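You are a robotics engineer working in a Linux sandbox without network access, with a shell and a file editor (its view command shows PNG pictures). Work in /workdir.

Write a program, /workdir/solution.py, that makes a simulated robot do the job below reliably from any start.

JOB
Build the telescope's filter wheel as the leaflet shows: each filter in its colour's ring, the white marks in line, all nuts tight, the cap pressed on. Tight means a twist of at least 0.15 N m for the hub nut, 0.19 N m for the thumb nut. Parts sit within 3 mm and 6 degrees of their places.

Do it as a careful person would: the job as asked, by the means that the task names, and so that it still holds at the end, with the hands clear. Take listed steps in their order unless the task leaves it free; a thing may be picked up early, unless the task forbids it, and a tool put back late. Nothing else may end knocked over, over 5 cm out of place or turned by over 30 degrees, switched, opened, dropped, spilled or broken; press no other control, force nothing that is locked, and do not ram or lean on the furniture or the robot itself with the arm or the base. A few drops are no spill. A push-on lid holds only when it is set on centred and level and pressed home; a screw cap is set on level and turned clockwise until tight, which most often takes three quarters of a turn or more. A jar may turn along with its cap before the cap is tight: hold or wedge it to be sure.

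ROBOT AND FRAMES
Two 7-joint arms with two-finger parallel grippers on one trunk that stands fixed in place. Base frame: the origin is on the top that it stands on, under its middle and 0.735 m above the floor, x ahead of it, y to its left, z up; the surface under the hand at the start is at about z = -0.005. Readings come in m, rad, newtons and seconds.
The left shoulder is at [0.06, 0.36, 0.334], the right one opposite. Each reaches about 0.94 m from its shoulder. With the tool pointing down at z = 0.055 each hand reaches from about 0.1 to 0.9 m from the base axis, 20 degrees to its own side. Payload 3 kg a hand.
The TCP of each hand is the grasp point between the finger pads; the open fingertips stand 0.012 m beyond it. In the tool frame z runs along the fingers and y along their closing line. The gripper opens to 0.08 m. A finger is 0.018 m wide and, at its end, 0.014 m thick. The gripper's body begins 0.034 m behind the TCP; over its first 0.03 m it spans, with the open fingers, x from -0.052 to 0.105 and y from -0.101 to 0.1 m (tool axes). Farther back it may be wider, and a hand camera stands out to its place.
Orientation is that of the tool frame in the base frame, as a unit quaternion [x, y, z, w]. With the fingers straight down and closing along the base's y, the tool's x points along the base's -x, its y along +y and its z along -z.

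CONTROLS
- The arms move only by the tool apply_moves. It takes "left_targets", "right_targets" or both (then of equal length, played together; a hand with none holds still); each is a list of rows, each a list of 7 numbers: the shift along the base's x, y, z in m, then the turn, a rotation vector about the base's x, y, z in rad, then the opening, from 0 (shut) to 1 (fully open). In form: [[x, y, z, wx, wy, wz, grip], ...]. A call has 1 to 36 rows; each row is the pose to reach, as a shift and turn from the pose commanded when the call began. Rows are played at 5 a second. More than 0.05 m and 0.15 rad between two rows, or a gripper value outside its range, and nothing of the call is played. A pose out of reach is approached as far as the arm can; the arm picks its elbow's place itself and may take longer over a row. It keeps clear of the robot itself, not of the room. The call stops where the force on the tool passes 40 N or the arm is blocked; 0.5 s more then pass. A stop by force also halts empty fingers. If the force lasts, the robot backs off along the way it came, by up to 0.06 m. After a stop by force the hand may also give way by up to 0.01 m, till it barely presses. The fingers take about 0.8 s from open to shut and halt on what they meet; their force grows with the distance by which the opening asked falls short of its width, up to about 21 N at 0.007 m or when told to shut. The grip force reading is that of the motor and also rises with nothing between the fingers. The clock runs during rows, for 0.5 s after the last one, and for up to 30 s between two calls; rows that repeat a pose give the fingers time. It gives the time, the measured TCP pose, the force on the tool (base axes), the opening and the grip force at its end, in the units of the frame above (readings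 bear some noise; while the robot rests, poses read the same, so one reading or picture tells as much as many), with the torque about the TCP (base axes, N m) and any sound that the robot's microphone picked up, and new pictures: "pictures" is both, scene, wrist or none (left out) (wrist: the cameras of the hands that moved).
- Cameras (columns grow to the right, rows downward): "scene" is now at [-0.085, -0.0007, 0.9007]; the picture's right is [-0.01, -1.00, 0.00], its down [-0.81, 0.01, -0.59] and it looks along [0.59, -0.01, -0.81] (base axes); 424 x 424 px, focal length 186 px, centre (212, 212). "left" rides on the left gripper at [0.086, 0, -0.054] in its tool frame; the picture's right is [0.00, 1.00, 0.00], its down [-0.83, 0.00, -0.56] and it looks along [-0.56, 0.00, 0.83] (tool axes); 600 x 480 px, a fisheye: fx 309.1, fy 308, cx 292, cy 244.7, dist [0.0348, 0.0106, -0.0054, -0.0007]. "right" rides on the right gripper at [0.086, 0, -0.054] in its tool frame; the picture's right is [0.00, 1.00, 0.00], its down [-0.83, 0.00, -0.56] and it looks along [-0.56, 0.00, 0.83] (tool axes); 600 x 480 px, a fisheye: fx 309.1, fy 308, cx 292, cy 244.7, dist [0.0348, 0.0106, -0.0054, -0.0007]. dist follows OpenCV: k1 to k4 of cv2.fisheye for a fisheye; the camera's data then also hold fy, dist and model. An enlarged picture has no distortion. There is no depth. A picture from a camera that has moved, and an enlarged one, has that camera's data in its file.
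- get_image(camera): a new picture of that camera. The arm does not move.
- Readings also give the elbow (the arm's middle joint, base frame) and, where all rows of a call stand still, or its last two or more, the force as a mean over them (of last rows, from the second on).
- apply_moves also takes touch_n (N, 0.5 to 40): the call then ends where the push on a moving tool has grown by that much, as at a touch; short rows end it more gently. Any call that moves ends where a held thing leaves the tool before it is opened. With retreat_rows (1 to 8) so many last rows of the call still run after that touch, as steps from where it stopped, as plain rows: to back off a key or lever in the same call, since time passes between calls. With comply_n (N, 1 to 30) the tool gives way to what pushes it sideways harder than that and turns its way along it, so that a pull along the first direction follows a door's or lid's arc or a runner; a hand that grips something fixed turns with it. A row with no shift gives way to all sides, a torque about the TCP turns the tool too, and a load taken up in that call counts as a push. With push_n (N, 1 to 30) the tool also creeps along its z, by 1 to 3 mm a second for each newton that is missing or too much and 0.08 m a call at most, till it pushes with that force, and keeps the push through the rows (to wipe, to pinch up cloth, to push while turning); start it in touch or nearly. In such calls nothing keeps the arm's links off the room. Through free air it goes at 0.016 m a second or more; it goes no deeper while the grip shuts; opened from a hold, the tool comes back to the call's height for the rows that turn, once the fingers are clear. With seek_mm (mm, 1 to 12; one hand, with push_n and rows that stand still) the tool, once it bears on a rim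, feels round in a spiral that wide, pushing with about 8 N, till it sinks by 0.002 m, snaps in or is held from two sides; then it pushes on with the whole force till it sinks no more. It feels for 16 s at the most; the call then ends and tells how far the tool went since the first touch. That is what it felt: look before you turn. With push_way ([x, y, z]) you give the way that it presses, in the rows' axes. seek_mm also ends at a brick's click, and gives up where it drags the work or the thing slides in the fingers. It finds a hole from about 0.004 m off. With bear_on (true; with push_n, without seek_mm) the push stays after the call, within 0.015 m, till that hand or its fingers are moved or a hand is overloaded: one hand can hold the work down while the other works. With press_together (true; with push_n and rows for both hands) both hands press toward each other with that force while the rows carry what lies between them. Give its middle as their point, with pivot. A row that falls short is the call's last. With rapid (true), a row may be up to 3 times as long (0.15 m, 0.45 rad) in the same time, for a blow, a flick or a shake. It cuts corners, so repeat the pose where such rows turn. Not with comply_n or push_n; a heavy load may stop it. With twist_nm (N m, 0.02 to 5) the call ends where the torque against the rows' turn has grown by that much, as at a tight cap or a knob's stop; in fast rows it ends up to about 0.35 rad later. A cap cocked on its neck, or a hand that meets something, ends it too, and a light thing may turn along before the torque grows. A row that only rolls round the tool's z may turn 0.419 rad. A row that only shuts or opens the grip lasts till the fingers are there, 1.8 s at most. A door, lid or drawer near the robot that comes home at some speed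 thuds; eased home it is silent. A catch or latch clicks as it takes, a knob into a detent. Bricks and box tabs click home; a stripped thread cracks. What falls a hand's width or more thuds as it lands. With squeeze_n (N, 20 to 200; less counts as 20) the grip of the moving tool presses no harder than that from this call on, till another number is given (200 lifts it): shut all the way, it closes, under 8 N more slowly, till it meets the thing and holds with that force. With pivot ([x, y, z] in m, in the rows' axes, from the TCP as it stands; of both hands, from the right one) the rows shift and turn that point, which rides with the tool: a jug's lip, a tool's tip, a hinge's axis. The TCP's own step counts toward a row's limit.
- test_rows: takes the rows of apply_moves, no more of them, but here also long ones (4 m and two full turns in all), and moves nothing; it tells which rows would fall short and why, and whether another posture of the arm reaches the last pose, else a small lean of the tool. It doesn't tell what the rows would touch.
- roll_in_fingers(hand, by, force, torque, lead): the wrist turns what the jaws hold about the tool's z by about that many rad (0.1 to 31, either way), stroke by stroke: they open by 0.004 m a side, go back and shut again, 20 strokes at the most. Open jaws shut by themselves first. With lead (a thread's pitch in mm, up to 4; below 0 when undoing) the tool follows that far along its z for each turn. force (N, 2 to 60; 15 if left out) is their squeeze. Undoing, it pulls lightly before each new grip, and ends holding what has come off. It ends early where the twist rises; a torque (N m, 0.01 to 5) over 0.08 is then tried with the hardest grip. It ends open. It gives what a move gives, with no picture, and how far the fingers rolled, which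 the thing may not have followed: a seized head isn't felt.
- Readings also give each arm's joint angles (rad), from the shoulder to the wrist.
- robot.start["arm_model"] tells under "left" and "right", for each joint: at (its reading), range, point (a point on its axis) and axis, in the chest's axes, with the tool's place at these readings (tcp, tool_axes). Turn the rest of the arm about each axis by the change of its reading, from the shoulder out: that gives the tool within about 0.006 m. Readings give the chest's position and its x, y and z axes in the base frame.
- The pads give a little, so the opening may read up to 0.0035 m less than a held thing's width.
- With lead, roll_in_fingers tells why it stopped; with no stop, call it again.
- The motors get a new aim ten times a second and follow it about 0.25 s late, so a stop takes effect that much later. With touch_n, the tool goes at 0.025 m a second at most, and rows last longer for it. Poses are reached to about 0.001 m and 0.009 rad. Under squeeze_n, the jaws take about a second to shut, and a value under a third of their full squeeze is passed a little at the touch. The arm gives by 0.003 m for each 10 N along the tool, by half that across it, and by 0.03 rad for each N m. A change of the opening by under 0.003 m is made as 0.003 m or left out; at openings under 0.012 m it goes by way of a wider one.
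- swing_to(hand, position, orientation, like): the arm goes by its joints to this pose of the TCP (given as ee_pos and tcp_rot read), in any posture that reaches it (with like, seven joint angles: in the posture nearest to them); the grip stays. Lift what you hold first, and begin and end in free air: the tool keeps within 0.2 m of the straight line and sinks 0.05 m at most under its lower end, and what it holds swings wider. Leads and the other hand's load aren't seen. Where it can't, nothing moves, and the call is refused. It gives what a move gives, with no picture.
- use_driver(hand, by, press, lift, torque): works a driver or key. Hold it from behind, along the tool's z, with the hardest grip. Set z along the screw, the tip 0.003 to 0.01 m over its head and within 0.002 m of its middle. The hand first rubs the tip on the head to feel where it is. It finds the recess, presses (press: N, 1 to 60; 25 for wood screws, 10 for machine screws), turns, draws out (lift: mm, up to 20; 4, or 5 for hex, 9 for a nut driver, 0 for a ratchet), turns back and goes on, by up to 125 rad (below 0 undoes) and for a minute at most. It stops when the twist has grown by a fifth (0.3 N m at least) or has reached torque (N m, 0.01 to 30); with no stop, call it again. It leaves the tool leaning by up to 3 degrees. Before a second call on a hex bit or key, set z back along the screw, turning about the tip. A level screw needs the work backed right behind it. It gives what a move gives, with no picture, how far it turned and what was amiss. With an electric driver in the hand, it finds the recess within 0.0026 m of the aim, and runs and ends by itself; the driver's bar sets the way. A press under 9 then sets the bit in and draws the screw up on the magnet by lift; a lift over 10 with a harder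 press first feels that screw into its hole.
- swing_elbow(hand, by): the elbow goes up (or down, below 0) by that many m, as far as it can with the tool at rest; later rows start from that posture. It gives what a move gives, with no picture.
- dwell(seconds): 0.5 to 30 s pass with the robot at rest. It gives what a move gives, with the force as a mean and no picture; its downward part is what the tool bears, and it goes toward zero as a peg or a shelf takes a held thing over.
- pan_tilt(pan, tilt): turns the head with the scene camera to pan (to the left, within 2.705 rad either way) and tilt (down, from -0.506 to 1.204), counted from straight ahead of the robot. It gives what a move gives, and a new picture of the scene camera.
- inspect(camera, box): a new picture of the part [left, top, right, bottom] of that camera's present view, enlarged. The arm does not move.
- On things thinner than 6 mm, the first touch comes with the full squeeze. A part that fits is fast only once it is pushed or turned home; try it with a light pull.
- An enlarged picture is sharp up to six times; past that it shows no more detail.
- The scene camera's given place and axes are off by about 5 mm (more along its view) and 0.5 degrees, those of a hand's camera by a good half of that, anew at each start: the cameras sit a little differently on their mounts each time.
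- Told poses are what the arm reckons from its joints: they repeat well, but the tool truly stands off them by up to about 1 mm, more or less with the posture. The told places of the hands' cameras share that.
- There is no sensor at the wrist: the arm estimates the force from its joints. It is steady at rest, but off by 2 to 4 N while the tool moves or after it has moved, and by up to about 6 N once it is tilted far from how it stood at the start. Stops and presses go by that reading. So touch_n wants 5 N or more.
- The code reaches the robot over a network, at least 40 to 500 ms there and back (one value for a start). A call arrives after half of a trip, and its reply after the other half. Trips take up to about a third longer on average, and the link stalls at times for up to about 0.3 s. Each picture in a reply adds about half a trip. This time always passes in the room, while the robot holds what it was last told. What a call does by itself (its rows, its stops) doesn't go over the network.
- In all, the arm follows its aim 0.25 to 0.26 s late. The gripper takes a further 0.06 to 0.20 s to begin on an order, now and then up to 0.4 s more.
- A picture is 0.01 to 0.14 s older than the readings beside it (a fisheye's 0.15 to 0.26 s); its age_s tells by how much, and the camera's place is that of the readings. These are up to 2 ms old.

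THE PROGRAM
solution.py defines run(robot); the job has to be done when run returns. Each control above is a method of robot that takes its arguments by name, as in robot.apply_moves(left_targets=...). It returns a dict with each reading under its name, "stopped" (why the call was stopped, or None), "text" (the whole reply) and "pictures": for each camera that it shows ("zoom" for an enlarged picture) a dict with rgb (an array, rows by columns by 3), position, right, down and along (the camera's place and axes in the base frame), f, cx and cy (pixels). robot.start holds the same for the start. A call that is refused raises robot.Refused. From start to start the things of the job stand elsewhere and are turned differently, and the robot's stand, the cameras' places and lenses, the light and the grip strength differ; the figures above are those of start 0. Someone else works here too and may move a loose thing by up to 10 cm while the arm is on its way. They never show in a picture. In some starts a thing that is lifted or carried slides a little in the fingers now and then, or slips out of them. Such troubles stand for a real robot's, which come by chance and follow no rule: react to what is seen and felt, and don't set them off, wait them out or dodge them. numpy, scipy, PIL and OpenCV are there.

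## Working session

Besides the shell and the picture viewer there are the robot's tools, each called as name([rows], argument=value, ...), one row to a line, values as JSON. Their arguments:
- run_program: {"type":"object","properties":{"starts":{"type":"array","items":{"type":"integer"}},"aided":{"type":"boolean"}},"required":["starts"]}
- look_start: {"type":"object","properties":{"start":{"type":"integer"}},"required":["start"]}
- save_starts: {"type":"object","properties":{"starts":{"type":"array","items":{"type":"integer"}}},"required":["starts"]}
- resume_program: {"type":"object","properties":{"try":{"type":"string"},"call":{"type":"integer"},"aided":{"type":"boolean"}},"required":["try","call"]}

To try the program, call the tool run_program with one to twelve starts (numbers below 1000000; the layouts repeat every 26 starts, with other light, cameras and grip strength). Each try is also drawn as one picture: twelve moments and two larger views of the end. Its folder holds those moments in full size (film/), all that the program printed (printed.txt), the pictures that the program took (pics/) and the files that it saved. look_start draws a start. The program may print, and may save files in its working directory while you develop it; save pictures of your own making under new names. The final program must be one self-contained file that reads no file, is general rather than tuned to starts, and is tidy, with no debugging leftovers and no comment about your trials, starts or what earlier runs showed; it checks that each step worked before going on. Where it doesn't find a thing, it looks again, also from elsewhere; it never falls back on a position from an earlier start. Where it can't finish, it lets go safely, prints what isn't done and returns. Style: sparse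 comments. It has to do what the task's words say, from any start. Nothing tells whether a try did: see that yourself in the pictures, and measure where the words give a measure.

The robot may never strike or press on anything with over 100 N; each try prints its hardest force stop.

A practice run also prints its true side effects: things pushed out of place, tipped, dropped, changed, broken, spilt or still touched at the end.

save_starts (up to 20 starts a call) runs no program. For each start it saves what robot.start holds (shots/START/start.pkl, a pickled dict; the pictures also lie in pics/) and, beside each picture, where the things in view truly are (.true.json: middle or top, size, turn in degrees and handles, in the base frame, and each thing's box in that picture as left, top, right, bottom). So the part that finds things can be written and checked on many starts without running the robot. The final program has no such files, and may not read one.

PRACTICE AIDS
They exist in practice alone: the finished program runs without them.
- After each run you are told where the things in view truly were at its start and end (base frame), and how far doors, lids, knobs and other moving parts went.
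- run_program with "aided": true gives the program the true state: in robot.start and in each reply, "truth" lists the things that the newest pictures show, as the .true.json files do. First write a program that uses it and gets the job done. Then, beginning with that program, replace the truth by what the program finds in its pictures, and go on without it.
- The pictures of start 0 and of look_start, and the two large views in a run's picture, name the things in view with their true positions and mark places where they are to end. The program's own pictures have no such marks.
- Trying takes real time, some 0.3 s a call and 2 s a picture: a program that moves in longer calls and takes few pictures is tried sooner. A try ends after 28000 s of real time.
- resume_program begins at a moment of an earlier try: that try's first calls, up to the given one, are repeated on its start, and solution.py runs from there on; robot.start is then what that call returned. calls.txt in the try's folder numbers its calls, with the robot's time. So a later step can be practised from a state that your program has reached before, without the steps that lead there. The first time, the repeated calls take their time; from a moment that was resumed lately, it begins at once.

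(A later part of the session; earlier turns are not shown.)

```bash
cd /workdir && cat src/30_vision.py src/40_arm.py
```

```text
# ---------------------------------------------------------------- pictures

def behind_cylinders(points, eye, solids, margin):
    hidden = np.zeros(len(points), bool)
    rays = eye - points
    rise = np.maximum(rays[:, 2], 1e-6)
    for x, y, radius, foot, top in solids:
        enter = np.maximum((foot - points[:, 2]) / rise, 0)
        leave = (top + margin - points[:, 2]) / rise
        to_axis = (x, y) - points[:, :2]
        nearest = np.clip((to_axis * rays[:, :2]).sum(1) / (norm(rays[:, :2]) ** 2 + 1e-12), enter, leave)
        hidden |= (leave > 0) & (norm(rays[:, :2] * nearest[:, None] - to_axis) < radius + margin)
    return hidden


def behind_box(points, eye, low, high):
    rays = points - eye + 1e-12
    first, second = (np.array(low) - eye) / rays, (np.array(high) - eye) / rays
    enter, leave = np.minimum(first, second).max(-1), np.maximum(first, second).min(-1)
    return (enter < leave) & (enter < 1) & (leave > 0)


class Camera:
    """A hand camera where it stands: told pose, measured error of the mount, lens, and the hand."""

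    def __init__(self, lens, told, mount, tool, gap):
        self.lens, self.told, self.mount, self.tool, self.gap = lens, told, mount, tool, gap
        self.screens, self.white = [], np.ones(3)

    @property
    def pose(self):
        return self.told @ self.mount

    @property
    def eye(self):
        return self.pose[:3, 3]

    def project(self, points):
        x, y, z = np.moveaxis(carry(inverse(self.pose), points), -1, 0)
        lens = self.lens
        if lens.get("model") == "fisheye":
            off_axis = np.hypot(x, y) + 1e-12
            angle = np.minimum(np.arctan2(off_axis, z), 1.4)
            scale = angle * np.polyval([*lens["dist"][::-1], 1], angle ** 2) / off_axis
        else:
            scale = 1 / np.maximum(z, 1e-4)
        return np.stack([lens["cx"] - 0.5 + lens["f"] * scale * x,
                         lens["cy"] - 0.5 + lens.get("fy", lens["f"]) * scale * y], -1)

    def sees(self, points):
        """Which points lie in the picture, and neither behind the hand nor behind a screen."""
        pixels = self.project(points)
        size = np.array(self.lens["rgb"].shape[1::-1])
        seen = ((pixels > 3) & (pixels < size - 4)).all(-1)
        seen &= unit(points - self.eye) @ self.pose[:3, 2] > np.cos(1.04)
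        to_tool = inverse(self.tool)
        local, eye = carry(to_tool, points), carry(to_tool, self.eye)
        seen &= ~behind_box(local, eye, (-0.03, -0.11, -0.1), (0.026, 0.11, -0.032))
        for side in (-1, 1):
            inner = self.gap / 2 + 0.0005
            for thick, front in ((0.018, 0.013), (0.03, -0.008)):
                seen &= ~behind_box(local, eye, (-0.012, side * inner, -0.04),
                                    (0.012, side * (inner + thick), front))
        for shape, pose in self.screens:
            back = inverse(pose)
            seen &= ~behind_cylinders(carry(back, points), carry(back, self.eye), shape.solids, 0.0015)
        return seen


class Shot(Camera):
    def __init__(self, picture, mount, tool, gap):
        told = frame(picture["position"])
        told[:3, :3] = np.stack([picture["right"], picture["down"], picture["along"]], 1)
        super().__init__(picture, told, mount, tool, gap)
        self.image = cv2.GaussianBlur(np.asarray(picture["rgb"], np.float32), (0, 0), 0.8)

    def colours(self, points):
        """The picture at a grid of points (rows by columns by 3)."""
        pixels = self.project(points).astype(np.float32)
        return cv2.remap(self.image, pixels, None, cv2.INTER_LINEAR, borderMode=cv2.BORDER_REPLICATE)

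    def visible_edges(self, shape, pose):
        edges = shape.edges_at(pose)
        shaded = behind_cylinders(shape.edges[:, :3], carry(inverse(pose), self.eye), shape.solids, -0.0006)
        return edges[self.sees(edges[:, :3]) & ~shaded]

    def plan_view(self, centre, span, step):
        """The picture redrawn on the level plane through centre, and where that plane is seen."""
        steps = np.arange(-round(span / step), round(span / step) + 1) * step
        grid = np.stack(np.meshgrid(steps, steps, [0.0], indexing="ij"), -1)[:, :, 0] + centre
        return grid, self.colours(grid), self.sees(grid.reshape(-1, 3)).reshape(grid.shape[:2])


def edge_offsets(shot, shape, pose, reach):
    """For each visible edge sample: how far across the line of sight the picture has that edge."""
    edges = shot.visible_edges(shape, pose)
    points, tangents = edges[:, :3], edges[:, 3:]
    pixel = norm(pose[:3, 3] - shot.eye) / shot.lens["f"]
    if not len(points):
        return points, points, np.zeros(0), np.zeros(0), pixel
    across = unit(np.cross(points - shot.eye, tangents))
    step = max(reach / 10, 0.5 * pixel)
    ticks = np.arange(-12, 13)
    grid = points[:, None] + across[:, None] * (ticks * step)[:, None]
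    profile = sum(shot.colours(grid + k * pixel * tangents[:, None]) for k in (-3, -1, 1, 3)) / 4
    profile = 22 * np.sqrt(profile + 12)
    slope = norm(profile[:, 2:] - profile[:, :-2]) * max(1.0, pixel / step)
    before, middle, after = slope[:, :-2], slope[:, 1:-1], slope[:, 2:]
    peaks = middle * (middle >= before) * (middle > after)
    best = np.arange(len(points)), np.argmax(np.sqrt(peaks) * np.exp(-0.5 * (ticks[2:-2] / 8) ** 2), 1)
    between = 0.5 * (before - after)[best] / ((before - 2 * middle + after)[best] - 1e-6)
    offsets = (best[1] - 10 + np.clip(between, -0.5, 0.5)) * step
    return points, across, offsets, np.clip((peaks[best] - 4) / 12, 0, 1), pixel


RESTING = (0.02, 0.02, 0.0001, 1e-5, 1e-5, 0.2)
LEVEL = (0.02, 0.02, 0.005, 0.001, 0.001, 0.2)
LOOSE = (0.01, 0.01, 0.01, 0.1, 0.1, 0.1)


def fit(shots, shape, pose, spread, reach, calibrate=False):
    """The pose at which the shape's edges meet those in the shots, and the share that do.

    spread is the trust in the given pose (shift, then turn). With calibrate, the error of the
    shots' common mount is fitted too.
    """
    prior = np.r_[spread, [0.003] * 3, [0.006] * 3, [0.0002] * (3 * len(shots))]
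    prior[6:12] *= 1 if calibrate else 1e-6
    prior[12:] *= 1 if len(shots) > 1 else 1e-6
    total = np.zeros(len(prior))
    start, mount, share = pose, shots[0].mount, 0.0
    for window in np.geomspace(reach, 0.0005, 7):
        slopes, misses, weights, scales = [], [], [], []
        for k, shot in enumerate(shots):
            own = slice(12 + 3 * k, 15 + 3 * k)
            points, across, offsets, weight, pixel = edge_offsets(shot, shape, shifted(pose, total[own]), window)
            slope = np.zeros((len(points), len(prior)))
            slope[:, :3] = slope[:, own] = across
            slope[:, 3:6] = np.cross(points - pose[:3, 3], across)
            slope[:, 6:9] = -across @ shot.pose[:3, :3]
            slope[:, 9:12] = -np.cross(points - shot.eye, across) @ shot.pose[:3, :3]
            slopes.append(slope)
            misses.append(offsets)
            weights.append(weight)
            scales.append(np.full(len(points), max(window / 4, 0.7 * pixel)))
        slope, miss, weight, scale = (np.concatenate(x) for x in (slopes, misses, weights, scales))
        if len(miss) < 20:
            return pose, 0.0
        change = np.zeros(len(prior))
        for _ in range(6):
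            rest = (miss - slope @ change) / scale
            trust = weight / (1 + rest ** 2) / (2 * scale) ** 2
            change = np.linalg.solve(slope.T @ (slope * trust[:, None]) + np.diag(prior ** -2),
                                     slope.T @ (trust * miss) - total / prior ** 2)
        total += change
        pose = nudged(start, total[:3], total[3:6])
        share = np.mean((np.abs(rest) < 2) & (weight > 0.1))
        if calibrate:
            for shot in shots:
                shot.mount = mount @ frame(total[6:9], total[9:12])
    return pose, share


def sweep(shot, shape, pose, span, step, turns=(0.0,)):
    """Yields level poses within span of the given one with how well their edges match, best first."""
    height = np.median(shape.edges[:, 2]) + pose[2, 3]
    half = int((shape.radius + 0.012) / step)
    centre = np.r_[pose[:2, 3], height]
    grid, view, seen = shot.plan_view(centre, span + half * step, step)
    view = 22 * np.sqrt(view + 12)
    along_x, along_y = (cv2.Sobel(view, cv2.CV_32F, *order) / 4 for order in ((0, 1), (1, 0)))
    field = np.dstack([(along_x ** 2 - along_y ** 2).sum(2), (2 * along_x * along_y).sum(2)])
    field *= (seen / ((along_x ** 2 + along_y ** 2).sum(2) + 25 ** 2))[..., None]
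    field = cv2.GaussianBlur(field, (0, 0), 0.8)
    poses, scores = [pose @ level(0, 0, 0, turn) for turn in turns], []
    for turned in poses:
        shaded = behind_cylinders(shape.edges[:, :3], carry(inverse(turned), shot.eye), shape.solids, -0.0006)
        edges = shape.edges_at(turned)[~shaded]
        rays = edges[:, :3] - shot.eye
        cells = np.rint((shot.eye + rays * (height - shot.eye[2]) / rays[:, 2:] - centre)[:, :2] / step)
        inside = (np.abs(cells) <= half).all(1)
        x, y = edges[inside, 3], edges[inside, 4]
        template = np.zeros((2 * half + 1, 2 * half + 1, 2), np.float32)
        np.add.at(template, tuple(cells[inside].astype(int).T + half), np.stack([y * y - x * x, -2 * x * y], 1))
        scores.append(cv2.matchTemplate(field, template, cv2.TM_CCORR))
    scores, shifts = np.dstack(scores), grid[half:-half, half:-half] - centre
    while scores.max() > 0:
        row, column, turn = np.unravel_index(scores.argmax(), scores.shape)
        found = shifted(poses[turn], shifts[row, column])
        yield found, scores.max() / max(len(shot.visible_edges(shape, found)), 0.3 * len(shape.edges))
        scores[norm(shifts - shifts[row, column]) < 1.5 * shape.radius] = 0


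def match(shot, shape, pose, span=0.012):
    """The pose of a level part near the given one, and how well it shows there (0 to 1)."""
    turns = np.linspace(-0.16, 0.16, 11) if shape.folds else (0.0,)
    pose, score = next(sweep(shot, shape, pose, span, 0.0013 if shape.folds else 0.0007, turns), (pose, 0.0))
    pose, share = fit([shot], shape, pose, LEVEL if shape.folds else RESTING, 0.002)
    return pose, (score + share) / 2


TINTS = {"blue": (221, 0.58), "purple": (270, 0.45), "black": (0, 0.03),
         "red": (1, 0.62), "yellow": (46, 0.7), "green": (135, 0.52)}


def colour_at(shot, points):
    points = points[shot.sees(points)]
    if not len(points):
        return None
    hue, saturation, _ = cv2.cvtColor(shot.colours(points[None]) / np.float32(shot.white), cv2.COLOR_RGB2HSV)[0].T
    tint = (saturation * np.exp(1j * np.radians(hue)))[saturation >= np.percentile(saturation, 35)].mean()
    return min(TINTS, key=lambda name: abs(tint - TINTS[name][1] * np.exp(1j * np.radians(TINTS[name][0]))))


def colour_of(shot, shape, pose):
    """The colour of a small round part, from its top and the near side of its wall."""
    _, _, radius, foot, top = shape.solids[0]
    x, y, _ = carry(inverse(pose), shot.eye)
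    wall = circle(radius, (foot + 2 * top) / 3, 20, arc=np.arctan2(y, x) + np.array([-1, 1]))
    return colour_at(shot, carry(pose, np.vstack([wall, circle(radius - 0.002, top, 24)])[:, :3]))


def paint_share(shot, shape, pose):
    return np.mean([colour_at(shot, carry(pose, spots[:, :3])) == colour for spots, colour in shape.paint])


def find_leaflet(shot, table):
    """The leaflet's pose, by its pattern of paper and drawings, and how well its outline shows."""
    marks = [(y, up, -1.0) for y in (-0.134, 0, 0.134) for up in (0.045, 0.135, 0.215)]
    marks += [(y, up, 1.0) for y in (-0.19, -0.067, 0.06, 0.192) for up in (0.06, 0.105, 0.145, 0.24)]
    marks += [(y, up, -0.5) for y in (-0.232, 0.232) for up in (0.02, 0.08, 0.14)]
    marks += [(y, up, tone) for y in (-0.065, 0.065, 0.19) for up, tone in ((-0.02, -0.5), (0.02, 1.0))]
    points, tones = np.array([on_sheet(y, up) for y, up, _ in marks]), np.array(marks)[:, 2]
    places = np.array(list(itertools.product(np.arange(0.15, 0.7, 0.012), np.arange(-0.5, 0.5, 0.012), [table])))
    guesses = []
    for yaw in np.arange(-0.6, 0.6, 0.06):
        grid = places[:, None] + carry(level(0, 0, 0, yaw), points)
        seen = shot.sees(grid.reshape(-1, 3)).reshape(grid.shape[:2])
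        light, tone = (seen * (x - (seen * x).sum(1, keepdims=True) / (seen.sum(1, keepdims=True) + 1e-9))
                       for x in (np.log(shot.colours(grid).min(2) + 40), tones))
        scores = (light * tone).sum(1) / (norm(light) + 0.3)
        guesses.append((scores.max(), level(*places[scores.argmax()], yaw)))
    return fit([shot], LEAFLET, max(guesses, key=lambda guess: guess[0])[1], LEVEL, 0.02)


# ---------------------------------------------------------------- arms

def hand_pose(position, yaw, tilt=0.0):
    """Fingers down and the camera toward the robot, turned by yaw; tilt raises the camera's side."""
    return level(*position, yaw) @ frame(turn=(0, np.pi + tilt, 0))


def block(low, high, step):
    return np.array(list(itertools.product(
        *(np.linspace(a, b, 2 + int(abs(b - a) / step)) for a, b in zip(low, high)))))


FULL_GAP, FINGERTIP, PAD_HALF = 0.08, 0.012, 0.009
FINGER = np.vstack([block((-PAD_HALF, 0, -0.008), (PAD_HALF, 0.014, FINGERTIP), 0.012),
                    block((-0.01, 0.028, -0.034), (0.01, 0.028, -0.018), 0.015)])
PALM = np.vstack([block((-0.02, -0.098, -0.034), (0.02, 0.098, -0.034), 0.012)[::2],
                  block((-0.025, -0.098, -0.09), (0.025, 0.098, -0.06), 0.1),
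                  block((0.065, -0.012, -0.075), (0.1, 0.012, -0.04), 0.02),
                  block((-0.048, -0.03, -0.08), (-0.035, 0.03, -0.048), 0.04)])


def hand_points(opening):
    """Points on the hand in the tool's frame, and how much room each one needs."""
    finger = FINGER + (0, opening / 2, 0)
    return np.vstack([finger, finger * (1, -1, 1), PALM]), np.repeat([0, 0.008], [2 * len(FINGER), len(PALM)])


class Arm:
    def __init__(self, robot, side):
        self.robot, self.side = robot, side
        start = robot.start
        model = start["arm_model"][side]
        chest, rest = frame(start["chest position"]), frame(model["tcp"])
        chest[:3, :3], rest[:3, :3] = np.transpose(start["chest axes"]), np.transpose(model["tool_axes"])
        self.rest_tool, self.rest_joints = chest @ rest, np.array(model["at"])
        self.pivots, self.axes = carry(chest, model["point"]), unit(model["axis"] @ chest[:3, :3].T)
        self.limits = np.transpose(model["range"]) + [[0.12], [-0.12]]
        self.limits[0, 3] = 0.6
        self.shoulder = self.pivots[0]
        self.outward = np.sign(self.shoulder[1])
        self.read(start)
        self.aim, self.opening, self.still = self.tool, FULL_GAP, False
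        self.mount, self.lens, self.white = np.eye(4), start["pictures"][side], np.ones(3)
        self.lens_in_tool = inverse(self.tool) @ Shot(self.lens, self.mount, self.tool, self.gap).told
        self.held = self.hold = None
        self.table = -0.005

    def read(self, reply):
        position, turn, self.gap, self.force, self.elbow, self.joints = (
            np.array(reply[f"{self.side}_{name}"])
            for name in ("ee_pos", "tcp_rot", "finger_gap", "contact_force", "elbow", "joint angles"))
        self.tool = frame(position, Rotation.from_quat(turn).as_rotvec())
        self.heard = [line for line in reply["text"].splitlines() if line.startswith("heard")]
        self.still = False
        return reply

    # -- geometry

    def bearing(self, point):
        return np.arctan2(point[1] - self.shoulder[1], point[0] - self.shoulder[0])

    def stretch(self, point):
        return norm(np.asarray(point)[..., :2] - self.shoulder[:2])

    def wrist_yaw(self, pose):
        """The hand's yaw, counted on without a jump over the whole range of the wrist."""
        middle = self.bearing(pose[:3, 3]) + self.outward * self.limits[:, 6].mean()
        return middle + wrap(np.arctan2(-pose[0, 1], pose[1, 1]) - middle)

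    def chain(self, joints):
        """Tool poses, joint points and joint axes for rows of joint angles."""
        link = np.tile(np.eye(4), (len(joints), 1, 1))
        pivots, axes = [], []
        for pivot, axis, angle in zip(self.pivots, self.axes, (joints - self.rest_joints).T):
            pivots.append(link[:, :3, :3] @ pivot + link[:, :3, 3])
            axes.append(link[:, :3, :3] @ axis)
            step = np.tile(np.eye(4), (len(joints), 1, 1))
            step[:, :3, :3] = Rotation.from_rotvec(angle[:, None] * axis).as_matrix()
            step[:, :3, 3] = pivot - step[:, :3, :3] @ pivot
            link = link @ step
        return link @ self.rest_tool, np.stack(pivots, 1), np.stack(axes, 1)

    def postures(self, poses):
        """For each pose: whether the arm reaches it with its elbow on top, and with which angles."""
        poses = np.asarray(poses)
        joints = np.tile([0, 0.5, 0, 1.7, 0, 1.0, 0], (len(poses), 1))
        bearings = self.bearing(poses[:, :3, 3].T)
        joints[:, 0] = -self.outward * bearings
        joints[:, 6] = self.outward * ([self.wrist_yaw(pose) for pose in poses] - bearings)
        for _ in range(16):
            tools, pivots, axes = self.chain(joints)
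            turns = Rotation.from_matrix(poses[:, :3, :3] @ tools[:, :3, :3].swapaxes(1, 2)).as_rotvec()
            miss = np.hstack([poses[:, :3, 3] - tools[:, :3, 3], 0.3 * turns])
            slopes = np.dstack([np.cross(axes, tools[:, None, :3, 3] - pivots), 0.3 * axes])
            slopes[:, 2] = 0
            step = np.linalg.solve(slopes @ slopes.swapaxes(1, 2) + 1e-4 * np.eye(7), slopes @ miss[..., None])[..., 0]
            joints = np.clip(joints + step / np.maximum(1, norm(step) / 0.7)[:, None], *self.limits)
        return norm(miss) < 0.0005, joints

    def bulk(self, joints):
        """Balls that cover wrist and forearm: their middles for each posture, and their radii."""
        tools, pivots, axes = self.chain(joints)
        wrist = pivots[:, 5]
        middles = [tools[:, :3, 3] - back * tools[:, :3, 2] for back in (0.11, 0.16, 0.21, 0.25)]
        middles += [wrist + aside * axes[:, 5] for aside in (-0.08, 0, 0.08)]
        middles += [wrist + share * (pivots[:, 3] - wrist) for share in (0.15, 0.3, 0.45, 0.6)]
        return np.stack(middles, 1), np.array([0.052] * 7 + [0.065, 0.075, 0.09, 0.1])

    # -- moves

    def glide(self, start, end, step=0.045):
        """Poses on the straight way from start to end, turning the way that the wrist allows."""
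        first, last = self.wrist_yaw(start), self.wrist_yaw(end)
        upright = level(0, 0, 0, -first) @ start
        upright[:3, 3] = 0
        lean = turn_between(upright, level(0, 0, 0, -last) @ end)
        shift = end[:3, 3] - start[:3, 3]
        count = 1 + int(max(norm(shift) / step, (abs(last - first) + norm(lean)) / 0.14))
        return [level(*start[:3, 3] + k * shift, first + k * (last - first)) @ frame(turn=k * lean) @ upright
                for k in np.arange(1, count + 1) / count]

    def play(self, poses, **options):
        """Moves through the poses and tells whether that was stopped.

        Rows count from the commanded pose, which is never told: aim is kept as an estimate of it.
        """
        for first in range(0, len(poses), 20):
            batch = poses[first:first + 20]
            rows = [[*pose[:3, 3] - self.aim[:3, 3], *turn_between(self.aim, pose), self.opening / FULL_GAP]
                    for pose in batch]
            reply = self.read(self.robot.apply_moves(**{f"{self.side}_targets": np.round(rows, 6).tolist()}, **options))
            shift, turn = self.tool[:3, 3] - batch[-1][:3, 3], turn_between(batch[-1], self.tool)
            if reply["stopped"] or "push_n" in options or norm(shift) > 0.003 or norm(turn) > 0.03:
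                self.aim = self.tool
            else:
                share = 0.3 if norm(rows[-1][:3]) > 0.01 else 0.0
                self.aim = nudged(batch[-1], share * shift, share * turn)
            if reply["stopped"]:
                return True
        return False

    def move(self, pose, step=0.045, **options):
        return self.play(self.glide(self.aim, pose, step), **options)

    def rise(self, height, step=0.02, **options):
        return self.move(shifted(self.aim, height * UP), step, **options)

    def feel_down(self, pose, beyond=0.004):
        """Goes to the pose and on till something is touched; gives how far above the pose that was."""
        self.move(shifted(pose, -beyond * UP), 0.003, touch_n=7)
        return self.tool[2, 3] - pose[2, 3]

    def press(self, force, rows=8, **options):
        self.play([self.aim] * rows, push_n=force, push_way=[0, 0, -1], **options)

    def open_to(self, opening):
        self.opening = min(float(opening), FULL_GAP)
        self.play([self.aim])

    def raise_elbow(self):
        reached, joints = self.postures([self.tool])
        if reached[0] and norm(self.chain(joints)[1][0, 3] - self.elbow) > 0.06:
            self.read(self.robot.swing_elbow(hand=self.side, by=0.2))

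    def settle(self):
        if not self.still:
            self.read(self.robot.dwell(seconds=0.5))
        self.still = True

    # -- pictures

    def camera(self, tool):
        camera = Camera(self.lens, tool @ self.lens_in_tool, self.mount, tool, self.gap)
        camera.screens = [(self.held.shape, tool @ self.hold)] if self.held else []
        return camera

    def shoot(self, point=None, radius=None):
        """A picture of the hand's camera, enlarged to the given radius round a point if that fits."""
        self.settle()
        camera = self.camera(self.tool)
        half = np.inf if point is None else self.lens["f"] * np.arctan(radius / norm(point - camera.eye))
        if half < 190:
            size = np.array(self.lens["rgb"].shape[1::-1])
            middle = np.clip(camera.project(point), half, size - half)
            box = [int(edge) for edge in (*middle - half, *middle + half)]
            picture = self.robot.inspect(camera=self.side, box=box)["pictures"]["zoom"]
        else:
            picture = self.robot.get_image(camera=self.side)["pictures"][self.side]
        shot = Shot(picture, self.mount, self.tool, self.gap)
        shot.screens, shot.white = camera.screens, self.white
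        return shot
```

```bash
cd /workdir && cat src/50_bench.py src/60_finder.py dev/dbg.py dev/build.py
```

```text
# ---------------------------------------------------------------- the bench: what is where, and room to move

class Part:
    """A part, where it was last seen, and its seat on the part that carries it.

    entry: the height over the seat at which it can first touch; proud: at which it comes to rest.
    """

    def __init__(self, name, shape, colour=None, base=None, seat=(0, 0, 0), entry=0.0, proud=0.0):
        self.name, self.shape, self.colour = name, shape, colour
        self.base, self.seat, self.entry, self.proud = base, frame(seat), entry, proud
        self.is_nut = shape in (HUB_NUT, THUMB_NUT)
        self.pose, self.last_seen, self.felt = None, None, False
        self.seated = self.done = base is None

    @property
    def goal(self):
        return self.base.pose @ self.seat


CARRY_HEIGHT = 0.068
YAWS = np.arange(24) * TURN / 24
TILTS = (0.0, 0.15, 0.3, 0.45, 0.6, 0.75, 0.85)
GRIP_PLAY, RELEASE_PLAY = 0.012, 0.005


def grip_on(shape, yaw, tilt):
    """The tool's pose in the frame of a part that it grips with the ends of its pads."""
    height = shape.tips + PAD_HALF * (np.cos(tilt) + np.sin(tilt))
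    return hand_pose(height * UP, yaw, tilt) @ frame((0, 0, PAD_HALF - FINGERTIP))


class Bench:
    def __init__(self, robot):
        self.arms = [Arm(robot, side) for side in ("left", "right")]
        self.leaflet = None
        self.housing = housing = Part("housing", HOUSING)
        self.wheel = wheel = Part("wheel", WHEEL, None, housing, WHEEL_SEAT * UP, SPINDLE_TOP - WHEEL_SEAT)
        self.cover = cover = Part("cover", COVER, None, housing, COVER_SEAT * UP, STUD_TOP - COVER_SEAT)
        self.parts = [
            housing, wheel, Part("hub nut", HUB_NUT, "yellow", wheel, HUB_TOP * UP, 0.011, 0.006),
            *(Part(f"{colour} filter", FILTER, colour, wheel, ring, 0.006) for colour, ring in zip(COLOURS, RINGS)),
            cover,
            *(Part(f"thumb nut {k + 1}", THUMB_NUT, "yellow", cover, (*stud, PLATE_TOP), 0.014, 0.006)
              for k, stud in enumerate(STUDS)),
            Part("dust cap", CAP, "yellow", cover, (*TUBE, CAP_SEAT), TUBE_TOP - CAP_SEAT, 0.002)]

    def standing(self, but=None):
        held = [arm.held for arm in self.arms]
        return [part for part in self.parts if part.pose is not None and part is not but and part not in held]

    def note(self, part, pose):
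        """Takes a new pose of a part; what is built up moves as one."""
        if part.seated and part.pose is not None:
            change = pose @ inverse(part.pose)
            for other in self.standing(but=part):
                other.pose = change @ other.pose if other.seated else other.pose
        part.pose = pose

    def off_leaflet(self, points):
        if self.leaflet is None:
            return np.ones(np.shape(points)[:-1])
        x, y, z = np.moveaxis(carry(inverse(self.leaflet), points), -1, 0)
        profile = np.max([x, 0.866 * x + 0.5 * z - 0.004, z - SHEET_CORNERS[2][2], -STAND_DEPTH - x], 0)
        return np.hypot(np.maximum(profile, 0), np.maximum(np.abs(y) - SHEET_HALF, 0))

    @staticmethod
    def off_parts(points, things):
        """How far points are from (shape, pose) pairs; height counts fivefold, being better known."""
        room = np.ones(np.shape(points)[:-1])
        for shape, pose in things:
            local = carry(inverse(pose), points)
            for x, y, radius, _, top in shape.hull:
                aside = np.hypot(local[..., 0] - x, local[..., 1] - y) - radius
                room = np.minimum(room, np.maximum(aside, 5 * (local[..., 2] - top)))
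        return room

    def things(self, but=None):
        return [(part.shape, part.pose) for part in self.standing(but)]

    def strain(self, arm, tools, opening, things, load=None):
        """How awkward each pose is for the arm; endless where it is out of reach or hits something."""
        reached, joints = arm.postures(tools)
        reached &= np.array(tools)[:, 1, 3] * arm.outward > -0.25
        local, needs = hand_points(opening)
        points = np.array([carry(tool, local) for tool in tools])
        room = np.minimum(self.off_parts(points, things), 6 * (points[..., 2] - arm.table))
        room = (np.minimum(room, self.off_leaflet(points) - 0.012) - needs).min(1)
        middles, radii = arm.bulk(joints)
        room = np.minimum(room, (self.off_leaflet(middles) - radii - 0.015).min(1) / 3)
        if load is not None:
            room = np.minimum(room, self.off_leaflet([carry(tool, load) for tool in tools]).min(1))
        cost = (np.maximum(0.01 - room, 0) / 0.004 + 2 * np.maximum(1.2 - joints[:, 3], 0)
                + 0.05 * (joints[:, 6] - arm.limits[:, 6].mean()) ** 2)
        return np.where(reached & (room > 0.002), cost, np.inf)

    def strain_now(self, arm, tools):
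        load = carry(arm.hold, arm.held.shape.edges[::4, :3]) if arm.held else None
        return self.strain(arm, tools, max(arm.gap, arm.opening), self.things(), load)

    def routes(self, arm, goal):
        """Ways to a pose over all parts: low ones first, straight or turning the hand on the way."""
        hang = -(arm.aim[:3, :3] @ arm.hold[:3, 3])[2] if arm.held else 0.018
        for extra in (0, 0.04, 0.09, 0.16, 0.25):
            start, end = (shifted(pose, max(0, arm.table + CARRY_HEIGHT + hang + extra - pose[2, 3]) * UP)
                          for pose in (arm.aim, goal))
            yield [start, end]
            halfway = (start[:3, 3] + end[:3, 3]) / 2
            for stretch in (0.72, 0.6):
                middle = np.r_[(arm.shoulder + stretch * heading(arm.bearing(halfway)))[:2], halfway[2]]
                yield [start, *(shifted(pose, middle - pose[:3, 3]) for pose in (start, end)), end]

    def go(self, arm, goal):
        for route in self.routes(arm, goal):
            across = [pose for leg in zip(route, route[1:]) for pose in arm.glide(*leg, 0.04)]
            if np.isfinite(self.strain_now(arm, across)).all():
                if arm.play(arm.glide(arm.aim, route[0], 0.03) + across + arm.glide(route[-1], goal, 0.03)):
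                    raise Setback("the arm was stopped on its way")
                arm.raise_elbow()
                return
        raise Setback("there is no clear way")

    def park(self, arm):
        pose = hand_pose((0.52, 0.47 * arm.outward, 0.33), 0, 0.35)
        if norm(arm.aim[:3, 3] - pose[:3, 3]) > 0.02:
            self.go(arm, pose)

    def travel(self, arm, goal):
        for other in self.arms:
            if other is not arm:
                self.park(other)
        self.go(arm, goal)

    def grip_costs(self, arm, part, pose, tilt, play):
        tools = [pose @ grip_on(part.shape, yaw, tilt) for yaw in YAWS]
        return self.strain(arm, tools, part.shape.width + play, self.things(but=part) + [(part.shape, pose)])

    def plan_carry(self, part, start, end, tilts, arms=None):
        """The arm and the least tilted grip that take a part from one pose to another, or None."""
        for tilt in tilts:
            plans = []
            for arm in arms or self.arms:
                taking = self.grip_costs(arm, part, start, tilt, GRIP_PLAY)
                if np.isfinite(taking).any():
                    leaving = self.grip_costs(arm, part, end, tilt, RELEASE_PLAY)
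                    costs = taking + 2 * (leaving if part.shape.folds else leaving.min())
                    plans += [(cost, arm, grip_on(part.shape, yaw, tilt))
                              for cost, yaw in zip(costs, YAWS) if np.isfinite(cost)]
            if plans:
                return min(plans, key=lambda plan: plan[0])[1:]
        return None

    def free_spots(self, part, near, table):
        """Poses on the table with room all round for a part, the nearest first."""
        spots = np.array(list(itertools.product(np.arange(0.3, 0.82, 0.02), np.arange(-0.46, 0.48, 0.02), [table])))
        room = np.minimum(self.off_parts(spots, self.things(but=part)), self.off_leaflet(spots) - 0.03)
        spots = spots[room > part.shape.radius + (0.012 if part.shape.folds else 0.025)]
        return [level(*spot, yaw_of(near)) for spot in spots[np.argsort(norm(spots - near[:3, 3]))]]


# ---------------------------------------------------------------- finding the parts

SEEN = 0.52


def middle_of(shape, pose):
    return carry(pose, 0.01 * UP), 1.15 * shape.radius + 0.018


class Finder:
    def __init__(self, bench):
        self.bench = bench

    def view_pose(self, arm, point, yaw, tilt, distance):
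        return hand_pose(point, yaw, tilt) @ frame(distance * np.array([0.45, 0, -0.893]) - arm.lens_in_tool[:3, 3])

    def screened(self, shot, part):
        shot = copy.copy(shot)
        shot.screens = shot.screens + [(other.shape, other.pose) for other in self.bench.standing(but=part)
                                       if part.seated and other.seated and other.pose[2, 3] > part.pose[2, 3] - 0.003
                                       and other is not part.base]
        return shot

    def survey(self):
        for arm in self.bench.arms:
            arm.opening = 0.0
            arm.rise(0.33 - arm.aim[2, 3])
        for arm in self.bench.arms:
            self.look_at_leaflet(arm)
        if self.bench.leaflet is None:
            raise Setback("the leaflet's stand is not to be found")
        self.search([part for part in self.bench.parts if part.shape.folds])

    def look_at_leaflet(self, arm):
        """Finds the stand, which is in the arms' way, and takes its paper as the camera's white."""
        for x, y in ((0.57, 0.15), (0.52, 0.02), (0.57, 0.32)):
            self.bench.travel(arm, hand_pose((x, y * arm.outward, 0.34), 0, 0.85))
            shot = arm.shoot()
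            pose, share = find_leaflet(shot, arm.table)
            if share > 0.7:
                paper = carry(pose, [on_sheet(across, up) for across in (-0.19, -0.075, 0.055, 0.192)
                                     for up in (0.06, 0.105, 0.145, 0.24)])
                arm.white = np.median(shot.colours(paper[None, shot.sees(paper)])[0], 0)
                self.bench.leaflet = pose
                return

    def calibration_views(self, arm, part):
        point = part.pose[:3, 3]
        views = [self.view_pose(arm, point, arm.bearing(point) - arm.outward * yaw, tilt, 0.19) for yaw, tilt in
                 ((-1.5, 0), (-1.5, 0.6), (0, 0.6), (0, -0.2), (1.5, 0), (1.5, 0.6), (3, 0.6), (3, -0.1))]
        return [view for view, cost in zip(views, self.bench.strain_now(arm, views)) if np.isfinite(cost)]

    def calibrate(self, arm):
        """Measures how the camera sits on the hand, and the table's height, on a part seen from all sides."""
        part = max((part for part in self.bench.parts if part.shape.folds),
                   key=lambda part: len(self.calibration_views(arm, part)) - arm.stretch(part.pose[:3, 3]))
        shots, places = [], []
        for view in self.calibration_views(arm, part):
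            self.bench.travel(arm, view)
            shots.append(arm.shoot(*middle_of(part.shape, part.pose)))
            pose, quality = match(shots[-1], part.shape, part.pose, 0.025)
            if quality < 0.45:
                self.lose(part)
            places.append(pose[:3, 3])
        slopes = np.vstack([np.hstack([np.eye(3), -shot.pose[:3, :3]]) for shot in shots])
        rough = np.linalg.lstsq(slopes, np.concatenate(places), rcond=None)[0]
        for shot in shots:
            shot.mount = arm.mount @ frame(rough[3:])
        pose, share = fit(shots, part.shape, level(*rough[:3], yaw_of(pose)), LEVEL, 0.003, calibrate=True)
        if share < 0.65 or len(shots) < 4:
            self.lose(part)
        arm.mount, arm.table, part.pose = shots[0].mount, pose[2, 3], pose

    def lose(self, part):
        self.forget(part)
        raise Setback(f"the {part.name} is not where it was")

    def forget(self, part):
        part.last_seen, part.pose, part.felt = part.pose[:3, 3], None, False

    def viewpoints(self, parts):
        for part in parts:
            if part.pose is None and part.last_seen is not None:
                arm = min(self.bench.arms, key=lambda arm: arm.stretch(part.last_seen))
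                point = np.r_[part.last_seen[:2], arm.table]
                for tilt in (0.45, 0.1):
                    yield arm, self.view_pose(arm, point, arm.bearing(point), tilt, 0.33)
        for stations in ([(0.57, 0.15, 0.33, 0.6), (0.7, 0.17, 0.27, 0.2)],
                         [(0.68, 0.38, 0.28, 0.25), (0.45, 0.38, 0.33, 0.55)],
                         [(0.55, 0.0, 0.33, 0.7), (0.72, 0.02, 0.25, 0.0), (0.78, 0.25, 0.22, 0.0)]):
            for arm in sorted(self.bench.arms, key=lambda arm: abs(arm.aim[1, 3])):
                for x, y, z, tilt in stations:
                    yield arm, hand_pose((x, y * arm.outward, z), 0, tilt)

    def search(self, parts):
        """Looks from one place after another till all these parts are found."""
        for arm, view in self.viewpoints(parts):
            if all(part.pose is not None for part in parts):
                return
            if np.isfinite(self.bench.strain_now(arm, [view])[0]):
                arm.opening = 0.0
                self.bench.travel(arm, view)
                shot = arm.shoot()
                self.review(arm, shot)
                self.discover_large(arm, shot)
                self.discover_small(arm, shot, [part for part in parts if not part.shape.folds])

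    def candidates(self, arm, shot, shape, step, turns=(0.0,)):
        """Likely places of a shape in a wide picture that no known thing accounts for."""
        along = shot.pose[:3, 2]
        centre = shot.eye + along * (arm.table - shot.eye[2]) / along[2]
        for pose, score in itertools.islice(sweep(shot, shape, frame(centre), 0.3, step, turns), 40):
            ray = np.linspace(pose[:3, 3], shot.eye, 60)
            if (score > 0.3 and shot.sees(carry(pose, shape.edges[:, :3])).mean() > 0.7
                    and self.bench.off_leaflet(ray).min() > 0.002
                    and self.bench.off_parts(ray[0], self.bench.things()) > shape.radius / 2):
                yield pose, score

    def discover_large(self, arm, shot):
        for part in self.bench.parts:
            shape = part.shape
            if part.pose is None and shape.folds:
                turns = np.arange(0, TURN / shape.folds, 0.087)
                for rough, _ in itertools.islice(self.candidates(arm, shot, shape, 0.003, turns), 2):
                    close = arm.shoot(*middle_of(shape, rough))
                    ways = [match(close, shape, rough @ level(0, 0, 0, k * TURN / shape.folds))
                            for k in range(shape.folds)]
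                    pose, quality = max(ways, key=lambda way: way[1] + paint_share(close, shape, way[0]))
                    if quality > SEEN and paint_share(close, shape, pose) > 0.6:
                        part.pose = pose
                        break

    def discover_small(self, arm, shot, parts):
        shapes = {THUMB_NUT if part.is_nut else part.shape for part in parts if part.pose is None}
        places = [place for shape in shapes for place in self.candidates(arm, shot, shape, 0.0015)]
        tried = []
        for rough, _ in sorted(places, key=lambda place: -place[1]):
            missing = [part for part in parts if part.pose is None]
            if missing and all(norm(rough[:3, 3] - place) > 0.02 for place in tried):
                tried.append(rough[:3, 3])
                close = arm.shoot(*middle_of(CAP, rough))
                pose, quality, shape = max(((*match(close, shape, rough), shape) for shape in (FILTER, CAP, THUMB_NUT)),
                                           key=lambda guess: guess[1])
                colour = colour_of(close, shape, pose)
                for part in missing:
                    if quality > SEEN and part.colour == colour and shape is (THUMB_NUT if part.is_nut else part.shape):
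                        part.pose = pose
                        break

    def review(self, arm, shot):
        """Forgets the loose parts that should show in a wide picture and are gone."""
        for part in self.bench.standing():
            ray = np.linspace(carry(part.pose, 0.008 * UP), shot.eye, 100)
            if (not part.seated and unit(ray[-1] - ray[0])[2] > 0.55
                    and shot.sees(carry(part.pose, part.shape.edges[:, :3])).mean() > 0.9
                    and min(self.bench.off_leaflet(ray).min(),
                            self.bench.off_parts(ray, self.bench.things(but=part)).min()) > 0.015
                    and match(shot, part.shape, part.pose)[1] < SEEN
                    and match(arm.shoot(*middle_of(part.shape, part.pose)), part.shape, part.pose)[1] < 0.48):
                self.forget(part)

    def measure(self, arm, part):
        """Looks closely at a part from where the hand is and notes its pose."""
        guess = part.pose if part.seated else level(*part.pose[:2, 3], arm.table, yaw_of(part.pose))
        shot = arm.shoot(*middle_of(part.shape, guess))
        pose, quality = match(self.screened(shot, part), part.shape, guess)
        if quality < SEEN:
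            self.lose(part)
        self.bench.note(part, pose)
        return shot


import sys,time,pickle,traceback
np.set_printoptions(suppress=True,linewidth=250,precision=2)
_LOG=open('log.txt','w'); _S={'n':0,'t':0,'pic':0,'d':0,'truth':[]}; _SHOTS=[]
def show(p): return '[%.1f %.1f %.1f y%.1f l%.1f]'%(*(p[:3,3]*1e3),np.degrees(yaw_of(p)),np.degrees(lean_of(p)))
def _f(x):
    if isinstance(x,np.ndarray) and x.shape==(4,4): return show(x)
    if isinstance(x,Part): return x.name
    if isinstance(x,Arm): return x.side
    if isinstance(x,Shot): return 'pic%d'%x.number
    if isinstance(x,Shape): return ([k for k,v in globals().items() if v is x]+['shape'])[0]
    if isinstance(x,(float,np.floating)): return '%.4g'%x
    if isinstance(x,(tuple,list)): return '('+' '.join(map(_f,x))+')' if len(x)<5 else '(..)'
    return str(x)[:30]
def log(*a): print('%4d %6.1f '%(_S['n'],_S['t'])+' '*_S['d'],*a,file=_LOG,flush=True)
class Spy:
    def __init__(s,r): s.r=r; s.start=r.start; s.Refused=r.Refused
    def __getattr__(s,k):
        f=getattr(s.r,k)
        def g(**kw):
            o=f(**kw); _S['n']+=1; _S['t']=o.get('time_s') or _S['t']
            if o.get('truth'): _S['truth']=o['truth']
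            h=kw.get('hand') or ('left' if 'left_targets' in kw else 'right')
            x=[l[:90] for l in o['text'].split('\n') if not l.startswith(('left_','right_','chest','head','time_s','left joints','right joints','stopped','picture'))]
            if k not in('dwell','inspect','get_image','test_rows'):
                log('#',h[0],k.replace('apply_moves',''),*['%s=%s'%(a,b) for a,b in kw.items() if 'targets' not in a and a not in('hand','push_way')],np.array(o[h+'_ee_pos'])*1e3,'q7 %.2f'%o[h+'_joint angles'][6],'F',*o[h+'_contact_force'],'Mz',o[h+'_moment'][2],'gap %.1f'%(o[h+'_finger_gap']*1e3),('STOP '+o['stopped'].split(':')[-1][:50]) if o['stopped'] else '',*x)
            elif any('heard' in l for l in x): log('#',k,*x)
            return o
        return g
def _wrap(owner,name,enter=True):
    f=owner[name] if isinstance(owner,dict) else getattr(owner,name,None)
    if f is None: return
    def g(*a,**k):
        args=' '.join(_f(x) for x in (a if isinstance(owner,dict) else a[1:]))
        if enter: log('>',name,args)
        _S['d']+=1
        try: r=f(*a,**k)
        finally: _S['d']-=1
        if r is not None and not(name=='fit' and sys._getframe(1).f_code.co_name in('match','<listcomp>','<genexpr>')): log('<',name,'' if enter else args,'=',_f(r))
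        return r
    if isinstance(owner,dict): owner[name]=g
    else: setattr(owner,name,g)
for _n in('match','fit','colour_of','find_leaflet'): _wrap(globals(),_n,False)
for _c,_skip in((Job,('check_grip','best_placing','persist','build','clear_hands')),(Finder,('view_pose','screened','viewpoints','candidates','calibration_views'))):
    for _n in list(vars(_c)):
        if not _n.startswith('_') and _n not in _skip and callable(vars(_c)[_n]) and not isinstance(vars(_c)[_n],staticmethod): _wrap(_c,_n)
_wrap(Arm,'feel_down',False)
_shoot=Arm.shoot
def _sh(self,*a,**k):
    s=_shoot(self,*a,**k); s.number=len(_SHOTS)
    _SHOTS.append(dict(side=self.side,lens={k:v for k,v in s.lens.items() if k!='rgb'},tool=s.tool,mount=s.mount,gap=s.gap,white=s.white,truth=_S['truth'],call=_S['n'],hold=self.hold if self.held else None,table=self.table)); return s
Arm.shoot=_sh
def _init(self,*a): Exception.__init__(self,*a); log('!! SETBACK',*a)
Setback.__init__=_init
_run=run
def run(robot):
    t=time.time()
    try: _run(Spy(robot))
    finally: pickle.dump(_SHOTS,open('shots.pkl','wb')); print('real %.0f s, cpu %.0f, %d pictures'%(time.time()-t,time.process_time(),len(_SHOTS)))
import sys,glob
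src=''.join(open(f).read() for f in sorted(glob.glob('/workdir/src/*.py')))
for f in sys.argv[1:]: src+='\n\n'+open(f).read()
open('/workdir/solution.py','w').write(src.rstrip()+'\n')
compile(src,'solution.py','exec')
```

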